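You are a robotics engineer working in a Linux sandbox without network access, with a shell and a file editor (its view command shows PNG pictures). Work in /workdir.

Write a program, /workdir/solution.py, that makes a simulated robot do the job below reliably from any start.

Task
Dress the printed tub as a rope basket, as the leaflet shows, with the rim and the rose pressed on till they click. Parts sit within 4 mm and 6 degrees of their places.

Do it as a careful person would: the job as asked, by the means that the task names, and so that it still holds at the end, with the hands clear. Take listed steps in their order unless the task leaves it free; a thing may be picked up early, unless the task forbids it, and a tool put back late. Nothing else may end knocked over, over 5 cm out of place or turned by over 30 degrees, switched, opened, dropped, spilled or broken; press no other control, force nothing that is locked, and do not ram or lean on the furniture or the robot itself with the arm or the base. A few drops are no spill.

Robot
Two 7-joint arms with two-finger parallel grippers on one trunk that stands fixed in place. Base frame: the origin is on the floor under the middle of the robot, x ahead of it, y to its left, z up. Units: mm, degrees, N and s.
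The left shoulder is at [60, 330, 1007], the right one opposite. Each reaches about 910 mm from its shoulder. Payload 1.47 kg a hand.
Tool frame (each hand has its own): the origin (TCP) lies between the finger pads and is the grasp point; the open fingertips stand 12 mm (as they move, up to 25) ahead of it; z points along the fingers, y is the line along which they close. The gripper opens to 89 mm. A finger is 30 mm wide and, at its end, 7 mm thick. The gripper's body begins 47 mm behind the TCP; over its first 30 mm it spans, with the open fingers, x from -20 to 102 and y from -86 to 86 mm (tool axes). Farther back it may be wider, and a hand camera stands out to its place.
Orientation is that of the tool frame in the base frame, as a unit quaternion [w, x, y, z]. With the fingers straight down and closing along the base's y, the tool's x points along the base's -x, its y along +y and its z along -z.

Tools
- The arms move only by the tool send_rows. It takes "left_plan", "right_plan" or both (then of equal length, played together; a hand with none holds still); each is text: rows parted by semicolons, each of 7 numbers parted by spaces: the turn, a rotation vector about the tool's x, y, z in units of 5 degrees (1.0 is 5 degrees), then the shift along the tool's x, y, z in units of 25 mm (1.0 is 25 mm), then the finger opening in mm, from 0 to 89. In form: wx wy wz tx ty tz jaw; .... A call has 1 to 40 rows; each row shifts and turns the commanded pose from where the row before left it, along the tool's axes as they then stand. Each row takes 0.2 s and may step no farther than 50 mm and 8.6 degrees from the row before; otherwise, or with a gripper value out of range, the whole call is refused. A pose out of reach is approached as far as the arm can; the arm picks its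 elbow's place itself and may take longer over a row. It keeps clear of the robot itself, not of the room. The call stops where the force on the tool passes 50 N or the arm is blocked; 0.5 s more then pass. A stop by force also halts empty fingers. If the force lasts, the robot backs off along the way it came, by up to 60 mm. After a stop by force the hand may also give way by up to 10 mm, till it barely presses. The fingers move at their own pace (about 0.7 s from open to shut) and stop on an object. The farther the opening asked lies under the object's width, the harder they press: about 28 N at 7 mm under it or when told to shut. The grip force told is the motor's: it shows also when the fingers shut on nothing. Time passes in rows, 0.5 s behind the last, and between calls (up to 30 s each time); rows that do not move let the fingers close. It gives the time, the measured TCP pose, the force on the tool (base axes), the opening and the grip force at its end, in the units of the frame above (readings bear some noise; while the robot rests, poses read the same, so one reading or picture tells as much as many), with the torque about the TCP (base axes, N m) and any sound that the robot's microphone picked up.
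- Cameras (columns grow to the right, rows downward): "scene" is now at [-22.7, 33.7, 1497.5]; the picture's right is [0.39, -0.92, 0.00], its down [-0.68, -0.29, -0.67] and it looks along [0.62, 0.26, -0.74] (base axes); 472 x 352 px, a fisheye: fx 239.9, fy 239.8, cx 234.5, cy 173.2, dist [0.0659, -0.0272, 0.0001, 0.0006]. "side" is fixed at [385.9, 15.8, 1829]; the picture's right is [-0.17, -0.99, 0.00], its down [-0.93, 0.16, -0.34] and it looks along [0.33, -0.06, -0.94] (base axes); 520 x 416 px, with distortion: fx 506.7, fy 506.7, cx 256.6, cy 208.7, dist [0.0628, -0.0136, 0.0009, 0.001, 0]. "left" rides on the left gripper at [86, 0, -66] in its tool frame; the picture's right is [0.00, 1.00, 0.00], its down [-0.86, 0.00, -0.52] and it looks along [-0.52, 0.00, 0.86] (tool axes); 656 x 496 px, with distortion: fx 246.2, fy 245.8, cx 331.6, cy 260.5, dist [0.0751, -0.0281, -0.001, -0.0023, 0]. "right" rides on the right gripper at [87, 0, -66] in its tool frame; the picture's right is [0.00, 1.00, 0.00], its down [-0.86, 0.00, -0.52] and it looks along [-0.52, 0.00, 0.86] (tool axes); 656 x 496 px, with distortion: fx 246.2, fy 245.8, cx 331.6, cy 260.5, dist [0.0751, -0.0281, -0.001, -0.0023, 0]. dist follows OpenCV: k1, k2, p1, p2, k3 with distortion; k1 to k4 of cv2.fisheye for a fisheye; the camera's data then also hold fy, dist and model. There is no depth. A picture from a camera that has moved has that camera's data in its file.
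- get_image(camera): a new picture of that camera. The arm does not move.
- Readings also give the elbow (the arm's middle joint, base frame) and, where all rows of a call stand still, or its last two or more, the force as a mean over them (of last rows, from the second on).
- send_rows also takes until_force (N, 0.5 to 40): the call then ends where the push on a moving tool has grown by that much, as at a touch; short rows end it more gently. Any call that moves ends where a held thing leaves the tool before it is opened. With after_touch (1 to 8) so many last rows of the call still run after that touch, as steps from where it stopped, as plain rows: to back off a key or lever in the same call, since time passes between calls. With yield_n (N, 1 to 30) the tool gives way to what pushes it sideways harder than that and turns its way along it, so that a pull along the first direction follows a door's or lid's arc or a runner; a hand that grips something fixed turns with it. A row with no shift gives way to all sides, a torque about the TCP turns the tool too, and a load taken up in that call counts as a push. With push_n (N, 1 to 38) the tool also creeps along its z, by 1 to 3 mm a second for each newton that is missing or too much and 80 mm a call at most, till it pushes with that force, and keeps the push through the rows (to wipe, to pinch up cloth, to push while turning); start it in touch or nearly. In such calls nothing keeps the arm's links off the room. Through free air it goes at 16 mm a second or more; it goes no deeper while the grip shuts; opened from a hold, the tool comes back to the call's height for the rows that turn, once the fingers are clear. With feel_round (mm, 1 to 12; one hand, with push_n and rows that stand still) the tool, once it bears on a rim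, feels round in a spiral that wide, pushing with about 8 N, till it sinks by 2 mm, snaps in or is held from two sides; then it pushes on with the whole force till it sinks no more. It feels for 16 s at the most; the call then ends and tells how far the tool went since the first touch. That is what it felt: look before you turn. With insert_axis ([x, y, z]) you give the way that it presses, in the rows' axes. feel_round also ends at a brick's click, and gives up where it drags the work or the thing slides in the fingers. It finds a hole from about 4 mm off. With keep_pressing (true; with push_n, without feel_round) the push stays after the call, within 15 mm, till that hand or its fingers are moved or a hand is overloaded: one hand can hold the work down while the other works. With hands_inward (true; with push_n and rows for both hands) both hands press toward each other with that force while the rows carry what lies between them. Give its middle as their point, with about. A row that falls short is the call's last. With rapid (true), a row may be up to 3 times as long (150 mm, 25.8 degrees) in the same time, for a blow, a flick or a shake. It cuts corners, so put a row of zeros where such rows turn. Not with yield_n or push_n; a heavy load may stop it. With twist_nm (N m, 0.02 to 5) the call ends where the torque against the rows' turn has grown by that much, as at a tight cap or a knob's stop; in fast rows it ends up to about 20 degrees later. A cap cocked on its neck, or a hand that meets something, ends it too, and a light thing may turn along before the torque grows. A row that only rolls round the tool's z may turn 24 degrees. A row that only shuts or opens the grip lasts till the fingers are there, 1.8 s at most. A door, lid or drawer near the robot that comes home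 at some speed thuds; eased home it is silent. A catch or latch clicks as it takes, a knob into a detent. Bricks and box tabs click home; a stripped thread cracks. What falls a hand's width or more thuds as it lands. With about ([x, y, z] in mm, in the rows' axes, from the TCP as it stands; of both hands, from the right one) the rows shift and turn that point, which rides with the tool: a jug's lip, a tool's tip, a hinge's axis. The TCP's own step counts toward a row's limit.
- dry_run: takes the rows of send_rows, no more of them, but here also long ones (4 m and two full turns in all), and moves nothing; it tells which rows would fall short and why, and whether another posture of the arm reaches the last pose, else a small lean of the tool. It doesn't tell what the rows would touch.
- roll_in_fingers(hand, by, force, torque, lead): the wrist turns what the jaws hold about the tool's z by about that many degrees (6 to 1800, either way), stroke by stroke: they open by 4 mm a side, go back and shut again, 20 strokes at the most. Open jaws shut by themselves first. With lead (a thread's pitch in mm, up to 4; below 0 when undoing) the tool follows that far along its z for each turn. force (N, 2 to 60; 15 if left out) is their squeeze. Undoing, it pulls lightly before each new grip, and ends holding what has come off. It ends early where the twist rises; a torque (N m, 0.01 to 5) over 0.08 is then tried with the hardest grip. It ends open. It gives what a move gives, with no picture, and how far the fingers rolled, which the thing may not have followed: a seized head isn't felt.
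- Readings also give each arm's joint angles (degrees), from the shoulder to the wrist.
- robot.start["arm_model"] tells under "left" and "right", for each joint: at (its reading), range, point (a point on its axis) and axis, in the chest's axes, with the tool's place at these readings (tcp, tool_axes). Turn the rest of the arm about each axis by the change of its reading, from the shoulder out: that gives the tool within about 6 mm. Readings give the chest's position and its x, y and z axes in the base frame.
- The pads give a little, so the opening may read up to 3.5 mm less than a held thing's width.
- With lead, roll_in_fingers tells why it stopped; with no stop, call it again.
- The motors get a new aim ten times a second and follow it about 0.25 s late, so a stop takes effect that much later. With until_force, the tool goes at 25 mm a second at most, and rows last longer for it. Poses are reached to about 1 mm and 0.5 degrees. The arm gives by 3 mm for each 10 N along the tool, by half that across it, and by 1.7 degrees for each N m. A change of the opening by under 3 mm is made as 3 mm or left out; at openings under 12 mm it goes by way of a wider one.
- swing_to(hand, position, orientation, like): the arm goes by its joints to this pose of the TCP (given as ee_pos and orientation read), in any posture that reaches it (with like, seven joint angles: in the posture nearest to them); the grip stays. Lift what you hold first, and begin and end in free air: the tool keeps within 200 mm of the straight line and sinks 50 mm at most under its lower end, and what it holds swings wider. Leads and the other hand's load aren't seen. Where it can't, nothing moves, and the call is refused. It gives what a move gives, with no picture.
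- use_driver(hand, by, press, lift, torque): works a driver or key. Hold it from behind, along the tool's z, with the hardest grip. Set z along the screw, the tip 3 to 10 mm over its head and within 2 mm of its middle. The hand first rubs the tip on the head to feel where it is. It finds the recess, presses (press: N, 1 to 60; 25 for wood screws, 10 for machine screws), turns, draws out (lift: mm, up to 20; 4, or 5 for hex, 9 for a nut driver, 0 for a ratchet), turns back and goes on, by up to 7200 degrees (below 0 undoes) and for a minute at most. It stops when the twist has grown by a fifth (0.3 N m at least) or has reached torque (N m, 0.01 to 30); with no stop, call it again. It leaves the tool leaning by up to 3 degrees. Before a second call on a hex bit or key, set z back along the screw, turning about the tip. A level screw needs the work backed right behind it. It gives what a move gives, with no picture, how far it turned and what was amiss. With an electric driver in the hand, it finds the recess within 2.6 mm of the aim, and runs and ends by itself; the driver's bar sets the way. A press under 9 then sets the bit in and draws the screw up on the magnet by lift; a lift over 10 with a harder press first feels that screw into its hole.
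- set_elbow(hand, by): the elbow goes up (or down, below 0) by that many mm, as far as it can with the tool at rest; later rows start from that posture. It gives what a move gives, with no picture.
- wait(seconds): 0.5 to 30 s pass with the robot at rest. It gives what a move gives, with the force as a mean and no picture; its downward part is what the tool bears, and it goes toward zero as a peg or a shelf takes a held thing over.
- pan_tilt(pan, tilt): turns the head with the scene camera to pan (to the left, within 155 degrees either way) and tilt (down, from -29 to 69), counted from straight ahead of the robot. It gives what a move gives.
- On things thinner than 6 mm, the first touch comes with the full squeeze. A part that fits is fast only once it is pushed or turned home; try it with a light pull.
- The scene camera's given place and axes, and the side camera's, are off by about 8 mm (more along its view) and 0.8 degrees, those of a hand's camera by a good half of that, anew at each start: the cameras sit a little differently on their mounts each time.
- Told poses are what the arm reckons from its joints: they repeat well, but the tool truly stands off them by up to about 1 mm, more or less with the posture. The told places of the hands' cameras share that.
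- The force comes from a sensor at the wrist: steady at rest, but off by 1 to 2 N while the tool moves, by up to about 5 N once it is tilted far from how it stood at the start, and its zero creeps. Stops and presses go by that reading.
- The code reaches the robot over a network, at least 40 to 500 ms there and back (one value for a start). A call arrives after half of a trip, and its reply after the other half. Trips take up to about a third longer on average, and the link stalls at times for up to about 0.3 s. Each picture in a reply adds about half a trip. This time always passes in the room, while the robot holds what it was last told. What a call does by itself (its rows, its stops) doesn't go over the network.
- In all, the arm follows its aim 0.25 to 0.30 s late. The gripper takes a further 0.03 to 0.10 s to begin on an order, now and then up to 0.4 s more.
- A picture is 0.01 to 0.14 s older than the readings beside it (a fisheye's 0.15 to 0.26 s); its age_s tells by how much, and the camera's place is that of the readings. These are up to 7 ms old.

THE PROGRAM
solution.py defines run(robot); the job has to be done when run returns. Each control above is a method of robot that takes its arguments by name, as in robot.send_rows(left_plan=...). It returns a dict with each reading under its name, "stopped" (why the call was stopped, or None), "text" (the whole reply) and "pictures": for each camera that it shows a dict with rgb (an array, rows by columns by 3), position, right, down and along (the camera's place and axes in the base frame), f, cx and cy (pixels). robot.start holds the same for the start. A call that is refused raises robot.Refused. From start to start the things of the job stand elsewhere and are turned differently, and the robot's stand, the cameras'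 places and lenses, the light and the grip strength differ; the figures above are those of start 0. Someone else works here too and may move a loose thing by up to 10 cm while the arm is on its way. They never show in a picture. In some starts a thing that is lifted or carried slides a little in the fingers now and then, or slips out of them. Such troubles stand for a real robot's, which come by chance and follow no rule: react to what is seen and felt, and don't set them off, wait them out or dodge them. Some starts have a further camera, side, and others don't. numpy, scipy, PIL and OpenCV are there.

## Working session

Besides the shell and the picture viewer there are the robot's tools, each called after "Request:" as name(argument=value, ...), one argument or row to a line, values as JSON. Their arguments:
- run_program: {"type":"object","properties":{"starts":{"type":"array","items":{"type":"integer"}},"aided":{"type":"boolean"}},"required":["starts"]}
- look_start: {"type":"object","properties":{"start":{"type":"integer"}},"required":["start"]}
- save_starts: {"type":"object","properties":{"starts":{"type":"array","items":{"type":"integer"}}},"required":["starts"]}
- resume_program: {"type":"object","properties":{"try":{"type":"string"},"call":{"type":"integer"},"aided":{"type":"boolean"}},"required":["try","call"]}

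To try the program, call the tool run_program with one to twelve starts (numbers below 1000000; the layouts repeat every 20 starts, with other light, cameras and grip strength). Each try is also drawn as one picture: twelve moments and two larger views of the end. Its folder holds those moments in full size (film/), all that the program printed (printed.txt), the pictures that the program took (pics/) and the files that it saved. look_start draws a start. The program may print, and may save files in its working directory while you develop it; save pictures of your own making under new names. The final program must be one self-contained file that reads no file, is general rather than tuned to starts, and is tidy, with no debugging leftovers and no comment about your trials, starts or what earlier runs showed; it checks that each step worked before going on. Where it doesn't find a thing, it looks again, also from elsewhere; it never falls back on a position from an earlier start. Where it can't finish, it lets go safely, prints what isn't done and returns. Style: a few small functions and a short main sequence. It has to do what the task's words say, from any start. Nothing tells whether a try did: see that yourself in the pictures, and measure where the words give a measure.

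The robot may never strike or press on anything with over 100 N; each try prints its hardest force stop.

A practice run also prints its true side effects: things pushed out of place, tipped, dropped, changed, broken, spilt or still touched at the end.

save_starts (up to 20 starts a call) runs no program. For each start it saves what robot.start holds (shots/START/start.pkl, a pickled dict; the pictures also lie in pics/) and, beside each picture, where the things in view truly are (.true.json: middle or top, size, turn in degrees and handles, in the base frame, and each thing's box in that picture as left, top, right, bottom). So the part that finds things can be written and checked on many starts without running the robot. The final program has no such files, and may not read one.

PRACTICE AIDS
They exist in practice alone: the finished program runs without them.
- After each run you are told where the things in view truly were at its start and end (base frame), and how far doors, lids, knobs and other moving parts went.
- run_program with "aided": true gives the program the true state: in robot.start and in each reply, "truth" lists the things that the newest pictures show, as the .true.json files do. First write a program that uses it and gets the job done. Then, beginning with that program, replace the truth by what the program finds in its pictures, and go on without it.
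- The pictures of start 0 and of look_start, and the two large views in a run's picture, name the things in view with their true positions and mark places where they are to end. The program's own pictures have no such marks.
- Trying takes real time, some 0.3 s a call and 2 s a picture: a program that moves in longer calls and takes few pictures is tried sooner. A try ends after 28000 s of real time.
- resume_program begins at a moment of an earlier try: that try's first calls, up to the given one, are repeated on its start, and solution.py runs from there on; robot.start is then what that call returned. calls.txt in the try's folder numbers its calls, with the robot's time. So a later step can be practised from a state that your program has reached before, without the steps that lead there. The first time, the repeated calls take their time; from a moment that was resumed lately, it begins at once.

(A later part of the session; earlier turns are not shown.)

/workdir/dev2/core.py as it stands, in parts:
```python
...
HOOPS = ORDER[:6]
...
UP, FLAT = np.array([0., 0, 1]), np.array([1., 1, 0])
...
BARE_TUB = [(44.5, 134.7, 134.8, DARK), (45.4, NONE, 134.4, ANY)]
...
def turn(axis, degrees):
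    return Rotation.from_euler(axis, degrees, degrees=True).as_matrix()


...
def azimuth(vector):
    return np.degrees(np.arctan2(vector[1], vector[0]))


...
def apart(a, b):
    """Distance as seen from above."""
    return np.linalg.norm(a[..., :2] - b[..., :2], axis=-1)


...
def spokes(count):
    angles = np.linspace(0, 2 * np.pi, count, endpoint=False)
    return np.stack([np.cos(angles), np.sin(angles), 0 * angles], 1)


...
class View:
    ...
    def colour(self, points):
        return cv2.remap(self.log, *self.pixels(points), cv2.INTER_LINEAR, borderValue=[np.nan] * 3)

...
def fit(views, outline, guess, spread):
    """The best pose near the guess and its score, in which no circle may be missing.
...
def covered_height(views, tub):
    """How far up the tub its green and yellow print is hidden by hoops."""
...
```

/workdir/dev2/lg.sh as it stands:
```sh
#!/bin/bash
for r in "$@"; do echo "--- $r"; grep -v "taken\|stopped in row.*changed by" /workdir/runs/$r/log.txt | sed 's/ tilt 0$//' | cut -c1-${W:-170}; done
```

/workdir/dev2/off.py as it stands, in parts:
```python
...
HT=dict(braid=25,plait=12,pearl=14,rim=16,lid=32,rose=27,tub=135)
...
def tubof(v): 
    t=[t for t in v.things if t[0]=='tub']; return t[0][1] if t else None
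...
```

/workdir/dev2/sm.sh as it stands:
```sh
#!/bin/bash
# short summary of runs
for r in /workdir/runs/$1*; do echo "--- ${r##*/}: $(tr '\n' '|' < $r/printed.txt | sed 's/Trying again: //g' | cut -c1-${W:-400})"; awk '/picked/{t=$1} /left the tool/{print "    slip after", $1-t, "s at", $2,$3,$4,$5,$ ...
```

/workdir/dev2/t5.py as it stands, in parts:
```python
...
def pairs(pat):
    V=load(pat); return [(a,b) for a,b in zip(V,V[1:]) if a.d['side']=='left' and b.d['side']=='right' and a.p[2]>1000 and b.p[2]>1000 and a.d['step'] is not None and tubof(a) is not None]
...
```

Request:
run_program(
  starts=[10,11,12,13,14,15,16,17,18,19],
  aided=true,
)

```text
start 10: the program ran to its end; ended at 617 s after 252 calls; force stops 0; side effects: none; picture: runs/031_start10/film.png
truly, at the start (base frame, mm): printed tub middle [712.0, 0.0, 816.0], turned -90.0 degrees; braid hoop middle [602.0, 190.0, 761.0], turned -90.0 degrees; braid hoop middle [752.0, -190.0, 761.0], turned -90.0 degrees; plait hoop middle [602.0, 340.0, 755.0], turned -90.0 degrees; pearl hoop middle [752.0, -340.0, 756.0], turned -90.0 degrees; plait hoop middle [602.0, -340.0, 755.0], turned -90.0 degrees; braid hoop middle [752.0, 190.0, 761.0], turned -90.0 degrees; coiled tub lid middle [602.0, -190.0, 765.0], turned -90.0 degrees; satin rim middle [752.0, 340.0, 757.0], turned -90.0 degrees; rose knob middle [587.0, -20.0, 762.0], turned -90.0 degrees; grey work board middle [677.0, 0.0, 744.0], turned -90.0 degrees
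truly, at the end (base frame, mm): printed tub middle [714.0, 0.0, 816.0], turned -91.0 degrees; braid hoop middle [713.0, 1.0, 857.0], turned -91.0 degrees; braid hoop middle [714.0, 0.0, 769.0], turned -88.0 degrees; plait hoop middle [714.0, -1.0, 813.0], turned -89.0 degrees; pearl hoop middle [714.0, -1.0, 826.0], turned -87.0 degrees; plait hoop middle [714.0, -2.0, 839.0], turned -88.0 degrees; braid hoop middle [714.0, 1.0, 794.0], turned -92.0 degrees; coiled tub lid middle [713.0, -1.0, 896.0], turned -89.0 degrees; satin rim middle [714.0, 0.0, 879.0], turned -92.0 degrees; rose knob middle [713.0, -1.0, 919.0], turned -90.0 degrees; leaflet middle [960.0, -240.0, 873.0], turned -90.0 degrees; grey work board middle [677.0, 0.0, 744.0], turned -90.0 degrees
Trying again: a braid hoop was neither loose nor in its place
Trying again: a pearl hoop was neither loose nor in its place
Trying again: no rim is in sight and reach
The basket is dressed.

start 11: the program ran to its end; ended at 493 s after 225 calls; force stops 0; side effects: none; picture: runs/031_start11/film.png
truly, at the start (base frame, mm): printed tub middle [712.0, 0.0, 816.0], turned -90.0 degrees; braid hoop middle [602.0, 190.0, 761.0], turned -90.0 degrees; braid hoop middle [752.0, -190.0, 761.0], turned -90.0 degrees; plait hoop middle [602.0, 340.0, 755.0], turned -90.0 degrees; pearl hoop middle [752.0, -340.0, 756.0], turned -90.0 degrees; plait hoop middle [602.0, -340.0, 755.0], turned -90.0 degrees; braid hoop middle [752.0, 190.0, 761.0], turned -90.0 degrees; coiled tub lid middle [602.0, -190.0, 765.0], turned -90.0 degrees; satin rim middle [752.0, 340.0, 757.0], turned -90.0 degrees; rose knob middle [587.0, -20.0, 762.0], turned -90.0 degrees
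truly, at the end (base frame, mm): printed tub middle [713.0, 0.0, 816.0], turned -90.0 degrees; braid hoop middle [714.0, -1.0, 794.0], turned -91.0 degrees; braid hoop middle [713.0, -1.0, 857.0], turned -93.0 degrees; plait hoop middle [713.0, 2.0, 813.0], turned -90.0 degrees; pearl hoop middle [715.0, 0.0, 826.0], turned -84.0 degrees; plait hoop middle [713.0, -1.0, 839.0], turned -89.0 degrees; braid hoop middle [714.0, 0.0, 769.0], turned -92.0 degrees; coiled tub lid middle [713.0, 1.0, 896.0], turned -91.0 degrees; satin rim middle [713.0, 0.0, 879.0], turned -92.0 degrees; rose knob middle [713.0, 1.0, 919.0], turned -90.0 degrees; leaflet middle [960.0, -240.0, 873.0], turned -90.0 degrees; grey work board middle [677.0, 0.0, 744.0], turned -90.0 degrees
Trying again: the braid is not where it was
The basket is dressed.

start 12: the program ran to its end; ended at 502 s after 216 calls; force stops 0; side effects: none; picture: runs/031_start12/film.png
truly, at the start (base frame, mm): printed tub middle [712.0, 0.0, 816.0], turned -90.0 degrees; braid hoop middle [602.0, 190.0, 761.0], turned -90.0 degrees; braid hoop middle [752.0, -190.0, 761.0], turned -90.0 degrees; plait hoop middle [602.0, 340.0, 755.0], turned -90.0 degrees; pearl hoop middle [752.0, -340.0, 756.0], turned -90.0 degrees; plait hoop middle [602.0, -340.0, 755.0], turned -90.0 degrees; braid hoop middle [752.0, 190.0, 761.0], turned -90.0 degrees; coiled tub lid middle [602.0, -190.0, 765.0], turned -90.0 degrees; satin rim middle [752.0, 340.0, 757.0], turned -90.0 degrees; rose knob middle [587.0, -20.0, 762.0], turned -90.0 degrees
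truly, at the end (base frame, mm): printed tub middle [712.0, -1.0, 816.0], turned -90.0 degrees; braid hoop middle [711.0, 0.0, 857.0], turned -91.0 degrees; braid hoop middle [713.0, 0.0, 794.0], turned -92.0 degrees; plait hoop middle [714.0, -2.0, 813.0], turned -90.0 degrees; pearl hoop middle [713.0, 0.0, 826.0], turned -88.0 degrees; plait hoop middle [711.0, -1.0, 839.0], turned -89.0 degrees; braid hoop middle [713.0, -2.0, 769.0], turned -90.0 degrees; coiled tub lid middle [712.0, -1.0, 896.0], turned -91.0 degrees; satin rim middle [712.0, -1.0, 879.0], turned -93.0 degrees; rose knob middle [712.0, -1.0, 919.0], turned -90.0 degrees; leaflet middle [960.0, -240.0, 873.0], turned -90.0 degrees; grey work board middle [677.0, 0.0, 744.0], turned -90.0 degrees
The basket is dressed.

start 13: the program ran to its end; ended at 572 s after 242 calls; force stops 0; side effects: none; picture: runs/031_start13/film.png
truly, at the start (base frame, mm): printed tub middle [712.0, 0.0, 816.0], turned -90.0 degrees; braid hoop middle [602.0, 190.0, 761.0], turned -90.0 degrees; braid hoop middle [752.0, -190.0, 761.0], turned -90.0 degrees; plait hoop middle [602.0, 340.0, 755.0], turned -90.0 degrees; pearl hoop middle [752.0, -340.0, 756.0], turned -90.0 degrees; plait hoop middle [602.0, -340.0, 755.0], turned -90.0 degrees; braid hoop middle [752.0, 190.0, 761.0], turned -90.0 degrees; coiled tub lid middle [602.0, -190.0, 765.0], turned -90.0 degrees; satin rim middle [752.0, 340.0, 757.0], turned -90.0 degrees; rose knob middle [587.0, -20.0, 762.0], turned -90.0 degrees; grey work board middle [677.0, 0.0, 744.0], turned -90.0 degrees
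truly, at the end (base frame, mm): printed tub middle [710.0, -2.0, 816.0], turned -90.0 degrees; braid hoop middle [709.0, -2.0, 794.0], turned -90.0 degrees; braid hoop middle [711.0, -1.0, 769.0], turned -90.0 degrees; plait hoop middle [709.0, -2.0, 813.0], turned -91.0 degrees; pearl hoop middle [711.0, -2.0, 826.0], turned -99.0 degrees; plait hoop middle [710.0, -3.0, 839.0], turned -90.0 degrees; braid hoop middle [709.0, -1.0, 857.0], turned -91.0 degrees; coiled tub lid middle [709.0, -2.0, 896.0], turned -89.0 degrees; satin rim middle [710.0, -2.0, 879.0], turned -92.0 degrees; rose knob middle [709.0, -2.0, 919.0], turned -90.0 degrees; leaflet middle [960.0, -240.0, 873.0], turned -90.0 degrees; grey work board middle [677.0, 0.0, 744.0], turned -90.0 degrees
Trying again: the plait is not where it was
Trying again: the fingers are empty
The basket is dressed.

start 14: the program ran to its end; ended at 629 s after 279 calls; force stops 0; side effects: none; picture: runs/031_start14/film.png
truly, at the start (base frame, mm): printed tub middle [712.0, 0.0, 816.0], turned -90.0 degrees; braid hoop middle [602.0, 190.0, 761.0], turned -90.0 degrees; braid hoop middle [752.0, -190.0, 761.0], turned -90.0 degrees; plait hoop middle [602.0, 340.0, 755.0], turned -90.0 degrees; pearl hoop middle [752.0, -340.0, 756.0], turned -90.0 degrees; plait hoop middle [602.0, -340.0, 755.0], turned -90.0 degrees; braid hoop middle [752.0, 190.0, 761.0], turned -90.0 degrees; coiled tub lid middle [602.0, -190.0, 765.0], turned -90.0 degrees; satin rim middle [752.0, 340.0, 757.0], turned -90.0 degrees; rose knob middle [587.0, -20.0, 762.0], turned -90.0 degrees; grey work board middle [677.0, 0.0, 744.0], turned -90.0 degrees
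truly, at the end (base frame, mm): printed tub middle [714.0, -1.0, 816.0], turned -90.0 degrees; braid hoop middle [712.0, -1.0, 857.0], turned -90.0 degrees; braid hoop middle [713.0, 0.0, 769.0], turned -86.0 degrees; plait hoop middle [714.0, 0.0, 839.0], turned -90.0 degrees; pearl hoop middle [714.0, 0.0, 826.0], turned -88.0 degrees; plait hoop middle [714.0, -3.0, 813.0], turned -89.0 degrees; braid hoop middle [714.0, -1.0, 794.0], turned -90.0 degrees; coiled tub lid middle [714.0, -1.0, 896.0], turned -90.0 degrees; satin rim middle [714.0, -1.0, 879.0], turned -92.0 degrees; rose knob middle [714.0, -1.0, 919.0], turned -90.0 degrees; leaflet middle [960.0, -240.0, 873.0], turned -90.0 degrees; grey work board middle [677.0, 0.0, 744.0], turned -90.0 degrees
Trying again: the plait does not go on
Trying again: a plait hoop was neither loose nor in its place
The basket is dressed.

start 15: the program ran to its end; ended at 428 s after 154 calls; force stops 0; side effects: none; picture: runs/031_start15/film.png
truly, at the start (base frame, mm): printed tub middle [712.0, 0.0, 816.0], turned -90.0 degrees; braid hoop middle [602.0, 190.0, 761.0], turned -90.0 degrees; braid hoop middle [752.0, -190.0, 761.0], turned -90.0 degrees; plait hoop middle [602.0, 340.0, 755.0], turned -90.0 degrees; pearl hoop middle [752.0, -340.0, 756.0], turned -90.0 degrees; plait hoop middle [602.0, -340.0, 755.0], turned -90.0 degrees; braid hoop middle [752.0, 190.0, 761.0], turned -90.0 degrees; coiled tub lid middle [602.0, -190.0, 765.0], turned -90.0 degrees; satin rim middle [752.0, 340.0, 757.0], turned -90.0 degrees; rose knob middle [587.0, -20.0, 762.0], turned -90.0 degrees; grey work board middle [677.0, 0.0, 744.0], turned -90.0 degrees
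truly, at the end (base frame, mm): printed tub middle [712.0, 0.0, 816.0], turned -90.0 degrees; braid hoop middle [712.0, 1.0, 794.0], turned -92.0 degrees; braid hoop middle [713.0, -1.0, 769.0], turned -90.0 degrees; plait hoop middle [602.0, 340.0, 755.0], turned -90.0 degrees; pearl hoop middle [712.0, 0.0, 814.0], turned -90.0 degrees; plait hoop middle [603.0, -339.0, 755.0], turned -90.0 degrees; braid hoop middle [752.0, 190.0, 761.0], turned -90.0 degrees; coiled tub lid middle [602.0, -190.0, 765.0], turned -90.0 degrees; satin rim middle [752.0, 340.0, 757.0], turned -90.0 degrees; rose knob middle [587.0, -20.0, 762.0], turned -90.0 degrees; leaflet middle [960.0, -240.0, 873.0], turned -90.0 degrees; grey work board middle [677.0, 0.0, 744.0], turned -90.0 degrees
Trying again: the fingers are empty
Trying again: a pearl hoop was neither loose nor in its place
Trying again: a pearl hoop was neither loose nor in its place
Trying again: a pearl hoop was neither loose nor in its place
Trying again: the tub is not to be seen
Trying again: no pearl is in sight and reach
Trying again: no pearl is in sight and reach
Trying again: no pearl is in sight and reach
Trying again: the tub is not to be seen
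Trying again: no pearl is in sight and reach
Not done: pearl, plait, braid, rim, lid, rose

start 16: the program ran to its end; ended at 293 s after 108 calls; force stops 0; side effects: none; picture: runs/031_start16/film.png
truly, at the start (base frame, mm): printed tub middle [712.0, 0.0, 816.0], turned -90.0 degrees; braid hoop middle [602.0, 190.0, 761.0], turned -90.0 degrees; braid hoop middle [752.0, -190.0, 761.0], turned -90.0 degrees; plait hoop middle [602.0, 340.0, 755.0], turned -90.0 degrees; pearl hoop middle [752.0, -340.0, 756.0], turned -90.0 degrees; plait hoop middle [602.0, -340.0, 755.0], turned -90.0 degrees; braid hoop middle [752.0, 190.0, 761.0], turned -90.0 degrees; coiled tub lid middle [602.0, -190.0, 765.0], turned -90.0 degrees; satin rim middle [752.0, 340.0, 757.0], turned -90.0 degrees; rose knob middle [587.0, -20.0, 762.0], turned -90.0 degrees
truly, at the end (base frame, mm): printed tub middle [718.0, 3.0, 816.0], turned -90.0 degrees; braid hoop middle [717.0, 3.0, 794.0], turned -90.0 degrees; braid hoop middle [718.0, 5.0, 769.0], turned -88.0 degrees; plait hoop middle [602.0, 340.0, 755.0], turned -90.0 degrees; pearl hoop middle [752.0, -340.0, 756.0], turned -90.0 degrees; plait hoop middle [718.0, 3.0, 813.0], turned -88.0 degrees; braid hoop middle [752.0, 190.0, 761.0], turned -90.0 degrees; coiled tub lid middle [602.0, -190.0, 765.0], turned -90.0 degrees; satin rim middle [752.0, 340.0, 757.0], turned -90.0 degrees; rose knob middle [587.0, -20.0, 762.0], turned -90.0 degrees; leaflet middle [960.0, -240.0, 873.0], turned -90.0 degrees; grey work board middle [677.0, 0.0, 744.0], turned -90.0 degrees; napkin middle [876.0, 562.0, 758.0], its own corners [[880.0, 675.0, 741.0], [917.0, 583.0, 741.0], [835.0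, 468.0, 741.0], [790.0, 622.0, 741.0]], 33% lying open
Trying again: no pearl is in sight and reach
Trying again: no pearl is in sight and reach
Trying again: no pearl is in sight and reach
Trying again: no pearl is in sight and reach
Trying again: no pearl is in sight and reach
Trying again: no pearl is in sight and reach
Trying again: no pearl is in sight and reach
Trying again: no pearl is in sight and reach
Trying again: no pearl is in sight and reach
Trying again: no pearl is in sight and reach
Not done: pearl, plait, braid, rim, lid, rose

start 17: the program ran to its end; ended at 525 s after 225 calls; force stops 0; side effects: none; picture: runs/031_start17/film.png
truly, at the start (base frame, mm): printed tub middle [712.0, 0.0, 816.0], turned -90.0 degrees; braid hoop middle [602.0, 190.0, 761.0], turned -90.0 degrees; braid hoop middle [752.0, -190.0, 761.0], turned -90.0 degrees; plait hoop middle [602.0, 340.0, 755.0], turned -90.0 degrees; pearl hoop middle [752.0, -340.0, 756.0], turned -90.0 degrees; plait hoop middle [602.0, -340.0, 755.0], turned -90.0 degrees; braid hoop middle [752.0, 190.0, 761.0], turned -90.0 degrees; coiled tub lid middle [602.0, -190.0, 765.0], turned -90.0 degrees; satin rim middle [752.0, 340.0, 757.0], turned -90.0 degrees; rose knob middle [587.0, -20.0, 762.0], turned -90.0 degrees; grey work board middle [677.0, 0.0, 744.0], turned -90.0 degrees
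truly, at the end (base frame, mm): printed tub middle [715.0, 1.0, 816.0], turned -90.0 degrees; braid hoop middle [716.0, 1.0, 794.0], turned -89.0 degrees; braid hoop middle [716.0, 1.0, 769.0], turned -90.0 degrees; plait hoop middle [715.0, 0.0, 813.0], turned -90.0 degrees; pearl hoop middle [715.0, -1.0, 826.0], turned -89.0 degrees; plait hoop middle [715.0, 0.0, 839.0], turned -89.0 degrees; braid hoop middle [714.0, 2.0, 857.0], turned -93.0 degrees; coiled tub lid middle [714.0, 0.0, 896.0], turned -90.0 degrees; satin rim middle [715.0, 1.0, 879.0], turned -91.0 degrees; rose knob middle [714.0, 0.0, 919.0], turned -90.0 degrees; leaflet middle [960.0, -240.0, 873.0], turned -90.0 degrees; grey work board middle [677.0, 0.0, 744.0], turned -90.0 degrees
Trying again: the braid is not where it was
The basket is dressed.

start 18: the program ran to its end; ended at 501 s after 217 calls; force stops 0; side effects: none; picture: runs/031_start18/film.png
truly, at the start (base frame, mm): printed tub middle [712.0, 0.0, 816.0], turned -90.0 degrees; braid hoop middle [602.0, 190.0, 761.0], turned -90.0 degrees; braid hoop middle [752.0, -190.0, 761.0], turned -90.0 degrees; plait hoop middle [602.0, 340.0, 755.0], turned -90.0 degrees; pearl hoop middle [752.0, -340.0, 756.0], turned -90.0 degrees; plait hoop middle [602.0, -340.0, 755.0], turned -90.0 degrees; braid hoop middle [752.0, 190.0, 761.0], turned -90.0 degrees; coiled tub lid middle [602.0, -190.0, 765.0], turned -90.0 degrees; satin rim middle [752.0, 340.0, 757.0], turned -90.0 degrees; rose knob middle [587.0, -20.0, 762.0], turned -90.0 degrees
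truly, at the end (base frame, mm): printed tub middle [713.0, -1.0, 816.0], turned -90.0 degrees; braid hoop middle [712.0, 0.0, 857.0], turned -90.0 degrees; braid hoop middle [712.0, -2.0, 769.0], turned -89.0 degrees; plait hoop middle [713.0, -1.0, 813.0], turned -92.0 degrees; pearl hoop middle [712.0, -1.0, 826.0], turned -88.0 degrees; plait hoop middle [711.0, -1.0, 839.0], turned -89.0 degrees; braid hoop middle [713.0, -1.0, 794.0], turned -91.0 degrees; coiled tub lid middle [712.0, -2.0, 896.0], turned -89.0 degrees; satin rim middle [713.0, -1.0, 879.0], turned -92.0 degrees; rose knob middle [712.0, -2.0, 919.0], turned -89.0 degrees; leaflet middle [960.0, -240.0, 873.0], turned -90.0 degrees; grey work board middle [677.0, 0.0, 744.0], turned -90.0 degrees
The basket is dressed.

start 19: the program ran to its end; ended at 517 s after 246 calls; force stops 0; side effects: none; picture: runs/031_start19/film.png
truly, at the start (base frame, mm): printed tub middle [712.0, 0.0, 816.0], turned -90.0 degrees; braid hoop middle [602.0, 190.0, 761.0], turned -90.0 degrees; braid hoop middle [752.0, -190.0, 761.0], turned -90.0 degrees; plait hoop middle [602.0, 340.0, 755.0], turned -90.0 degrees; pearl hoop middle [752.0, -340.0, 756.0], turned -90.0 degrees; plait hoop middle [602.0, -340.0, 755.0], turned -90.0 degrees; braid hoop middle [752.0, 190.0, 761.0], turned -90.0 degrees; coiled tub lid middle [602.0, -190.0, 765.0], turned -90.0 degrees; satin rim middle [752.0, 340.0, 757.0], turned -90.0 degrees; rose knob middle [587.0, -20.0, 762.0], turned -90.0 degrees; grey work board middle [677.0, 0.0, 744.0], turned -90.0 degrees
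truly, at the end (base frame, mm): printed tub middle [713.0, 0.0, 816.0], turned -90.0 degrees; braid hoop middle [714.0, -1.0, 794.0], turned -89.0 degrees; braid hoop middle [713.0, -1.0, 769.0], turned -89.0 degrees; plait hoop middle [713.0, 1.0, 839.0], turned -93.0 degrees; pearl hoop middle [713.0, -1.0, 826.0], turned -90.0 degrees; plait hoop middle [712.0, 1.0, 813.0], turned -90.0 degrees; braid hoop middle [712.0, 1.0, 857.0], turned -91.0 degrees; coiled tub lid middle [713.0, 0.0, 896.0], turned -89.0 degrees; satin rim middle [713.0, 0.0, 879.0], turned -91.0 degrees; rose knob middle [713.0, 0.0, 919.0], turned -90.0 degrees; leaflet middle [960.0, -240.0, 873.0], turned -90.0 degrees; grey work board middle [677.0, 0.0, 744.0], turned -90.0 degrees
Trying again: the fingers are empty
Trying again: the fingers are empty
The basket is dressed.
```

```bash
cd /workdir/dev2; ./sm.sh 031; ./sm.sh 023 | grep slip
```

```text
--- 031_start10: a braid hoop was neither loose nor in its place|a pearl hoop was neither loose nor in its place|no rim is in sight and reach|The basket is dressed.|
--- 031_start11: the braid is not where it was|The basket is dressed.|
--- 031_start12: The basket is dressed.|
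--- 031_start13: the plait is not where it was|the fingers are empty|The basket is dressed.|
    slip after 5 s at right [ 683.4 -183.5 907.9] pearl
--- 031_start14: the plait does not go on|a plait hoop was neither loose nor in its place|The basket is dressed.|
--- 031_start15: the fingers are empty|a pearl hoop was neither loose nor in its place|a pearl hoop was neither loose nor in its place|a pearl hoop was neither loose nor in its place|the tub is not to be seen|no pearl is in sight and reach|no pearl is in sight and reach|no pearl is in sight and reach|the tub is not to be seen|no pearl is in sight and reach|Not done: pearl, plait, braid, rim, lid, rose|
    slip after 1 s at right [ 553.6 -364.3 823.5] plait
--- 031_start16: no pearl is in sight and reach|no pearl is in sight and reach|no pearl is in sight and reach|no pearl is in sight and reach|no pearl is in sight and reach|no pearl is in sight and reach|no pearl is in sight and reach|no pearl is in sight and reach|no pearl is in sight and reach|no pearl is in sight and reach|Not done: pearl, plait, braid, rim, lid, rose|
--- 031_start17: the braid is not where it was|The basket is dressed.|
--- 031_start18: The basket is dressed.|
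--- 031_start19: the fingers are empty|the fingers are empty|The basket is dressed.|
    slip after 4 s at left [599.4 224.6 824.4] F plait
    slip after 3 s at left [611.9 170.7 822.6] F plait
    slip after 6 s at right [ 616. -174.4 936.6] plait
    slip after 5 s at right [ 683.3 -186. 918.6] pearl
    slip after 9 s at left [664.2 25.3 931.3] F braid
    slip after 1 s at left [553.5 214.8 833.3] F braid
    slip after 3 s at right [580.4 -20.5 893.8] F rose
    slip after 6 s at right [ 616. -173.3 934.4] plait
    slip after 5 s at left [696.5 182. 944.7] F braid
    slip after 5 s at left [695.5 180.2 933.4] F braid
```

```bash
cd /workdir/dev2; W=230 ./lg.sh 031_start15 | grep -v 'tub #' | sed -n 14,42p; W=260 ./lg.sh 031_start16 | grep -v 'tub #' | grep -A3 'step 3' | head -14
```

```text
72    survey #10 rim [755. 338.] 1.65 | rose [590. -18.] 0.62 | plait [ 604. -338.] 0.58 | plait [606. 336.] 0.54 | pearl [ 753. -338.] 0.52 | lid [ 604. -189.] 0.51 | braid [605.8 186.4 750.3  -1.5  -0.1] 0.43 | braid [756.  186.
72    grasp [605.8 186.4] left -27
89    survey #11 braid [602.6 190.6 749.8   0.8  -1.3] 0.42 err [0.6 0.6 0.8] tilt 0 | rose [687.  70.] 0.37 | plait [602. 339.] 0.31
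101    picked 8.4 [-0.6  0.7 -1. ]
123    covered 61
123 == step 1 braid in place True 
123    covered 61
123 == step 2 plait in place False 
123    survey #14 rim [755. 338.] 1.65 | rose [590. -19.] 0.61 | plait [ 604.1 -337.8  752.     2.6   -0.8] 0.58 | plait [606.4 337.  751.8  -2.3  -0.9] 0.55 | pearl [ 753. -338.] 0.52 | lid [ 604. -189.] 0.51 | braid [756. 187.] 
123    grasp [ 604.1 -337.8] right 27
140    survey #15 plait [ 602.2 -340.1  749.     0.7   -1. ] 0.53 err [ 0.2 -0.1 -0. ] tilt 0 | lid [ 603. -190.] 0.41 | rose [689. -64.] 0.31 | plait [ 754.2 -337.8  747.9    0.6    0.3] 0.24 err [152.2   2.2  -1.1]
153    picked 8.8 [-0.4  0.1 -0.1]
154      right [ 553.6 -364.3  823.5] F -0.1 w 0.0 ['stopped in row 2 (right hand): the held thing left the tool; the commanded '] 
161    put_on MISHAP the fingers are empty
165    covered 62
165 == step 2 plait in place True 
165    covered 62
165 == step 3 pearl in place False 
165    survey #17 rim [755. 337.] 1.64 | pearl [ 753.6 -337.8  749.2   -0.1   -0.2] 0.56 | lid [ 605. -188.] 0.53 | rose [591. -18.] 0.51 | plait [ 607. -336.] 0.48 | braid [756. 187.] 0.46
165    grasp [ 753.6 -337.8] right 27
183    survey #18 pearl [ 752.1 -338.7  748.     0.6   -0.2] 0.50 err [ 0.1  1.3 -1. ] tilt 0 | lid [ 602. -188.] 0.42 | plait [ 604. -339.] 0.38
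194    picked 8.8 [ 0.3 -0.2 -0.3]
217    covered 74
217 == step 3 pearl in place False 
217    survey #21 rim [755. 337.] 1.63 | rose [590. -20.] 0.61 | plait [ 605. -338.] 0.58 | lid [ 604. -190.] 0.51 | braid [756. 187.] 0.47
241    poke left [730.6  28.2 863.6] (40, 33.5, 150, 86)
258    poke right [730.9 -29.2 863.5] (40, 33.5, 150, 86)
266    covered 74
266 == step 3 pearl in place False 
159 == step 3 pearl in place False 
159    survey #18 rim [749. 341.] 1.67 | rose [588. -16.] 0.59 | pearl [ 750.5 -337.2  750.     0.3    0.5] 0.47 | lid [ 602. -188.] 0.46 | plait [601. 340.] 0.44 | braid [750. 192.] 0.33
159    choose_grasp MISHAP no pearl is in sight and reach
159    put_on MISHAP no pearl is in sight and reach
--
174 == step 3 pearl in place False 
174    survey #20 rim [751. 340.] 1.67 | rose [590. -16.] 0.51 | pearl [ 751.5 -337.4  749.5   -0.    -0. ] 0.50 | lid [ 603. -188.] 0.48 | plait [603. 340.] 0.38 | braid [752. 192.] 0.34
174    choose_grasp MISHAP no pearl is in sight and reach
174    put_on MISHAP no pearl is in sight and reach
--
188 == step 3 pearl in place False 
188    survey #22 rim [749. 338.] 1.60 | rose [589. -18.] 0.66 | lid [ 601. -187.] 0.49 | plait [602. 339.] 0.45 | pearl [ 749.  -336.3  751.     1.     1.1] 0.43 | braid [750. 190.] 0.37
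188    choose_grasp MISHAP no pearl is in sight and reach
188    put_on MISHAP no pearl is in sight and reach
```

```bash
cd /workdir/dev2; W=250 ./lg.sh 031_start10 | grep -B5 -A8 'MISHAP\|poke.*40,' | grep -v 'tub #\|== step' | head -50;  W=120 grep -v taken ../runs/031_start14/log.txt | grep -B22 -A22 'seat MISHAP' | grep -v '== step'| cut -c1-130
```

```text
76    covered 16
76    survey #10 rim [751. 341.] 1.69 | rose [590. -19.] 0.62 | plait [ 604. -340.] 0.56 | plait [602. 340.] 0.54 | lid [ 605. -190.] 0.51 | pearl [ 754. -340.] 0.51 | braid [601.  191.  749.3  -0.7   0.7] 0.43 | braid [750.4 190.7 748.9  -0.5   0.5]
97    poke left [728.1  31.9 898.1] (40, 33.5, 150, 75)
116      right [730.8 -30.4 850.6] F 0.3 w 40.3 ['heard: thud'] 
116    poke right [730.8 -30.4 850.6] (40, 33.5, 150, 75)
125    covered 33
125    covered 33
125    survey #14 rim [751. 339.] 1.69 | pearl [ 754. -340.] 0.55 | lid [ 606. -191.] 0.52 | plait [ 606. -339.] 0.45 | braid [750.6 189.9 749.6  -1.3  -0.2] 0.44 | plait [602. 340.] 0.40 | braid [600.8 190.7 750.1  -1.1   1.4] 0.39 | rose [ 911. -40
--
285    covered 68
285    survey #26 rim [750. 340.] 1.70 | rose [591. -21.] 0.64 | plait [ 604. -340.] 0.56 | lid [ 605. -191.] 0.51 | braid [600. 190.] 0.42
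307    poke left [729.3  32.7 889. ] (40, 33.5, 150, 86)
325    poke right [731.3 -30.  861.7] (40, 33.5, 150, 86)
334    covered 79
334    covered 79
334    survey #30 rim [751. 340.] 1.70 | lid [ 605. -191.] 0.53 | plait [ 604.  -339.7  749.8   -0.6    1.1] 0.44 | braid [601. 191.] 0.40 | rose [ 911. -403.] 0.36
--
431    covered 112
431    survey #38 rim [749.7 339.5 748.7  -0.    0. ] 1.69 | rose [591. -20.] 0.61 | lid [ 605. -191.] 0.51
431    choose_grasp MISHAP no rim is in sight and reach
431    put_on MISHAP no rim is in sight and reach
441    survey #40 rim [751.  339.2 750.   -1.    0.9] 1.70 | lid [ 606. -190.] 0.52 | rose [ 911. -404.] 0.36
441    grasp [751.  339.2] left -27
453    survey #41 rim [751.6 339.3 749.   -0.8  -0. ] 1.64 err [-0.4 -0.7 -0. ] tilt 0 | rose [675. 302.] 0.40
462    picked 13.1 [ 0.3 -0.3 -0.2]
224    covered 85
224    tub #22 [710.3  -0.7 746.9] 0.59 err [-1.7 -0.7 -2.1] tilt 0
224    covered 85
224    tub #22 [710.4  -0.7 746.9] 0.59 err [-1.6 -0.7 -2.1] tilt 0
224    survey #22 rim [753. 340.] 1.70 | rose [585. -20.] 0.63 | lid [ 601. -190.] 0.54 | plait [604.1 339.5 750.    0.1   3. ] 0.
224    grasp [604.1 339.5] left -27
239    survey #23 plait [601.6 339.8 749.7   0.   -0.5] 0.54 err [-0.4 -0.2  0.7] tilt 0 | rose [622. 212.] 0.31
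250    picked 8.8 [ 0.3  0.2 -0.2]
259    tub #24 [712.6  -2.1 747.1] 0.53 err [ 0.6 -2.1 -1.9] tilt 0
264      left [664.3  22.5 909.6] F 0.8 w 8.8 ['stopped in row 11 (left hand): the force on the tool changed by as much as '] 
266    tub #25 [711.6  -1.8 747.1] 0.50 err [-0.4 -1.8 -1.9] tilt 0
271      left [664.1  22.5 909.6] F 0.6 w 8.8 ['stopped in row 11 (left hand): the force on the tool changed by as much as '] 
273    tub #26 [713.1  -2.1 747.1] 0.53 err [ 1.1 -2.1 -1.9] tilt 0
278      left [667.2  22.8 909.4] F 1.0 w 8.8 ['stopped in row 12 (left hand): the force on the tool changed by as much as '] 
280    tub #27 [713.5  -3.3 747.1] 0.51 err [ 0.5 -3.3 -1.9] tilt 0
284      left [664.5  20.7 909.4] F 0.4 w 8.8 ['stopped in row 10 (left hand): the force on the tool changed by as much as '] 
287    tub #28 [713.6  -4.2 747.1] 0.52 err [ 0.6 -2.2 -1.9] tilt 0
291      left [665.5  22.  909.4] F 0.7 w 8.8 ['stopped in row 11 (left hand): the force on the tool changed by as much as '] 
293    tub #29 [713.6  -3.7 747.1] 0.47 err [ 0.6 -1.7 -1.9] tilt 0
298      left [666.2  18.  913.6] F 0.8 w 8.8 ['stopped in row 8 (left hand): the force on the tool changed by as much as w'] 
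300    seat MISHAP the plait does not go on
311      left [554.4 364.9 778.5] F 0.5 w 8.8 ['stopped in row 17 (left hand): the force on the tool changed by as much as '] 
318    put_on MISHAP the plait does not go on
322    tub #31 [712.   -3.2 747.1] 0.64 err [-1.  -1.2 -1.9] tilt 0
322    covered 84
322    tub #31 [712.   -3.3 747.1] 0.64 err [-1.  -1.3 -1.9] tilt 0
322    survey #31 rim [753. 339.] 1.69 | lid [ 601. -190.] 0.55 | rose [589. -21.] 0.53 | plait [604.2 338.9 750.1  -2.9   0.6] 0.
322    grasp [604.2 338.9] left -27
337    survey #32 plait [601.6 339.8 749.5   0.   -0.1] 0.55 err [-0.4 -0.2  0.5] tilt 0 | rose [623. 217.] 0.32 | braid [599. 202
348    picked 8.8 [ 0.1  0.9 -0.7]
357    tub #33 [712.1  -2.9 748.3] 0.55 err [-0.9 -0.9 -0.7] tilt 0
362      left [663.6  21.6 909.6] F 1.1 w 8.8 ['stopped in row 11 (left hand): the force on the tool changed by as much as '] 
370    tub #35 [712.5  -2.9 748.3] 0.59 err [-0.5 -0.9 -0.7] tilt 0
370    covered 83
370    tub #35 [712.4  -2.9 748.3] 0.59 err [-0.6 -0.9 -0.7] tilt 0
370    survey #35 rim [753. 340.] 1.70 | rose [590. -19.] 0.56 | lid [ 602. -190.] 0.55 | braid [604. 190.] 0.43
382    tub #36 [713.   -1.7 748.3] 0.54 err [-0.   0.3 -0.7] tilt 0
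391    poke left [728.9  28.6 873.8] (40, 33.5, 150, 98)
398    tub #37 [713.2  -0.9 748.3] 0.56 err [ 0.2  1.1 -0.7] tilt 0
406    poke right [729.7 -31.1 874.5] (40, 33.5, 150, 98)
415    tub #39 [712.5  -2.5 748.3] 0.64 err [-0.5 -0.5 -0.7] tilt 0
```

```bash
cd /workdir/dev2; grep -h " board" ../runs/02[23]*/log.txt ../runs/031*/log.txt | awk '{printf "%s ", $NF}'; echo; grep "tub #" ../runs/031_start16/log.txt | sed -n 1,14p | cut -c1-70 | awk 'NR%2==1' ; cat > t8.py <<'E'
from off import *
from t5 import pairs
def band(v,tub):
    hs=np.arange(0,130); out=spokes(72)@turn('z',azimuth(v.eye-tub)).T
    c=v.colour(tub+50*out[np.r_[-7:8]]+hs[:,None,None]*UP); pr=hs[(c@[-1,2,-1]>0.35).mean(1)>0.5]
    return (pr.min(),pr.max()) if len(pr) else (np.nan,np.nan)
R=[]
for run in sorted(glob.glob('/workdir/runs/0[23][231]_start*')):
  rows=[]
  for a,b in pairs(run.split('/')[-1]+'/*'):
    if a.d['step']>5: continue
    t0=tubof(a); on=[t for t in a.things+b.things if t[0] in HOOPS and apart(t[1],t0)<6]
    if any(t[2]>2 for t in on) or not on: continue
    true=max(t[1][2]+HT[t[0]] for t in on)-749
    if true>100: continue
    g=np.r_[t0[:2],749+np.random.uniform(-1,1)]
    tub=fit([a,b],BARE_TUB,g,[4,4,0,0,0])[0][:3]; old=covered_height([a,b],tub)-true
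    per=[band(v,fit([v],BARE_TUB,tub,[4,4,0,0,0])[0][:3]) for v in (a,b)]
    rows.append([old,*[p[0]-true for p in per],*[p[1] for p in per]])
  if rows: rows=np.array(rows); print(run[-11:],len(rows),'min',np.nanmin(rows,0),'max',np.nanmax(rows,0)); R+=list(rows)
R=np.array(R); print(np.nanmean(R,0),np.nanstd(R,0)); m=R[:,1:3].mean(1); print(np.nanmin(m),np.nanmax(m),np.nanstd(m)); m=m-R[:,3:].mean(1); print(np.nanmin(m),np.nanmax(m),np.nanstd(m))
E
python t8.py
```

```text
750.4] 746.1] 748.] 748.7] 749.6] 748.2] 749.3] 747.9] 750.7] 748.5] 747.8] 749.6] 749.] 746.5] 748.9] 749.5] 746.7] 
13    tub #6 [712.7   2.9 746.5] 0.26 err [ 0.7  2.9 -2.5] tilt 0
53    tub #8 [712.3  -0.4 749.5] 0.59 err [ 0.3 -0.4  0.5] tilt 0
65    tub #10 [713.6   2.2 749.5] 0.43 err [0.6 2.2 0.5] tilt 0
98    tub #12 [711.3   1.9 748.7] 0.52 err [-1.7  1.9 -0.3] tilt 0
111    tub #14 [712.1   5.1 748.7] 0.46 err [ 0.1  5.1 -0.3] tilt 0
147    tub #16 [712.5  -0.2 749.5] 0.52 err [ 0.5 -0.2  0.5] tilt 0
159    tub #18 [718.2   7.7 749.5] 0.45 err [0.2 4.7 0.5] tilt 0Traceback (most recent call last):
  File "/workdir/dev2/t8.py", line 10, in <module>
    for a,b in pairs(run.split('/')[-1]+'/*'):
               ~~~~~^^^^^^^^^^^^^^^^^^^^^^^^^
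  File "/workdir/dev2/t5.py", line 3, in pairs
    V=load(pat); return [(a,b) for a,b in zip(V,V[1:]) if a.d['side']=='left' and b.d['side']=='right' and a.p[2]>1000 and b.p[2]>1000 and a.d['step'] is not None and tubof(a) is not None]
  File "/workdir/dev2/off.py", line 16, in load
    def load(pat): return [view(f) for f in sorted(glob.glob('/workdir/runs/'+pat+'.pkl'))]
                           ~~~~^^^
  File "/workdir/dev2/off.py", line 12, in view
    d=ld(f); p,R=d['pose']; e,A=d['mount'] if 'mount' in d else CAL[f.split('/')[-2],d['side'][0]][:2]
                                                                ~~~^^^^^^^^^^^^^^^^^^^^^^^^^^^^^^^
KeyError: ('021_start3', 'r')
```

```bash
cd /workdir/dev2; sed -i "s#glob.glob('/workdir/runs/0\[23\]\[231\]_start\*')#glob.glob('/workdir/runs/02[23]_start*')+glob.glob('/workdir/runs/031_start*')#" t8.py; python t8.py 2>&1 | grep -v Warn; awk '$1>=120 && $1<=159' ../runs/031_start16/log.txt | cut -c1-130 | head -8; awk '$2>=135 && $2<=160' ../runs/031_start16/calls.txt | tr '\n' ';'
```

```text
/022_start1 10 min [ -5.   1.  -1. 115. 115.] max [  0.   3.   2. 116. 116.]
/023_start0 5 min [ -6.   1.   1. 115. 116.] max [ -3.   3.   5. 115. 116.]
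/023_start2 8 min [ -1.  -1.  -1. 115. 114.] max [  2.   2.   2. 115. 115.]
/023_start4 7 min [ -2.   0.   0. 114. 115.] max [  1.   1.   3. 114. 116.]
/023_start5 6 min [ -1.  -2.   1. 114. 115.] max [  2.   0.   2. 115. 115.]
/023_start8 9 min [ -2.   1.  -2. 114. 113.] max [  2.   3.   3. 115. 114.]
/023_start9 13 min [ -3.  -1.   3. 114. 115.] max [  0.   1.   5. 115. 116.]
031_start10 5 min [ -6.   1.  -2. 115. 115.] max [ -4.   2.   3. 116. 116.]
031_start11 5 min [ -3.   0.  -2. 116. 114.] max [  0.   3.   1. 116. 115.]
031_start12 5 min [  0.   0.   0. 114. 114.] max [  3.   2.   2. 114. 114.]
031_start13 7 min [ -2.   2.  -2. 115. 114.] max [  2.   4.   2. 116. 115.]
031_start14 6 min [ -3.  -1.   1. 115. 116.] max [ -1.   3.   4. 115. 116.]
031_start15 12 min [  2.  -1.   1. 110. 114.] max [  5.   2.   3. 114. 115.]
031_start16 12 min [ -5.   2.  -1. 115. 113.] max [  0.   4.   2. 116. 114.]
031_start17 6 min [ -1.   1.   0. 114. 114.] max [  2.   2.   2. 115. 115.]
031_start18 5 min [ -4.  -1.   1. 115. 116.] max [ -1.   3.   3. 116. 117.]
031_start19 7 min [ -2.  -1.   1. 113. 115.] max [  1.   4.   4. 114. 116.]
[ -0.6   1.1   1.4 114.8 114.9] [2.2 1.4 1.5 1.  0.8]
-0.5 3.5 0.8698140824831118
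-116.0 -111.5 0.9508168774138372
127    survey #15 plait [ 601.9 -341.   749.5    0.9   -0.9] 0.49 err [-0.1 -1.   0.5] tilt 0 | lid [ 603. -191.] 0.43 | plait [ 7
139    picked 8.7 [-0.3  0.6  0.2]
147    tub #16 [712.5  -0.2 749.5] 0.52 err [ 0.5 -0.2  0.5] tilt 0
159    tub #18 [718.2   7.7 749.5] 0.45 err [0.2 4.7 0.5] tilt 0
159    covered 69
159 == step 2 plait in place True 
159    tub #18 [718.2   7.7 749.5] 0.45 err [0.2 4.7 0.5] tilt 0
159    covered 69
57 137.1 s send_rows;58 138.9 s send_rows;59 140.1 s send_rows;60 142.5 s send_rows;61 144.2 s send_rows;62 146.2 s send_rows;63 147.4 s send_rows;64 147.5 s get_image;65 148.9 s send_rows;66 151.9 s send_rows;67 152.9 s send_rows;68 154.3 s send_rows;69 155.7 s send_rows;70 158.9 s send_rows;71 159.0 s get_image;72 159.1 s get_image;
```

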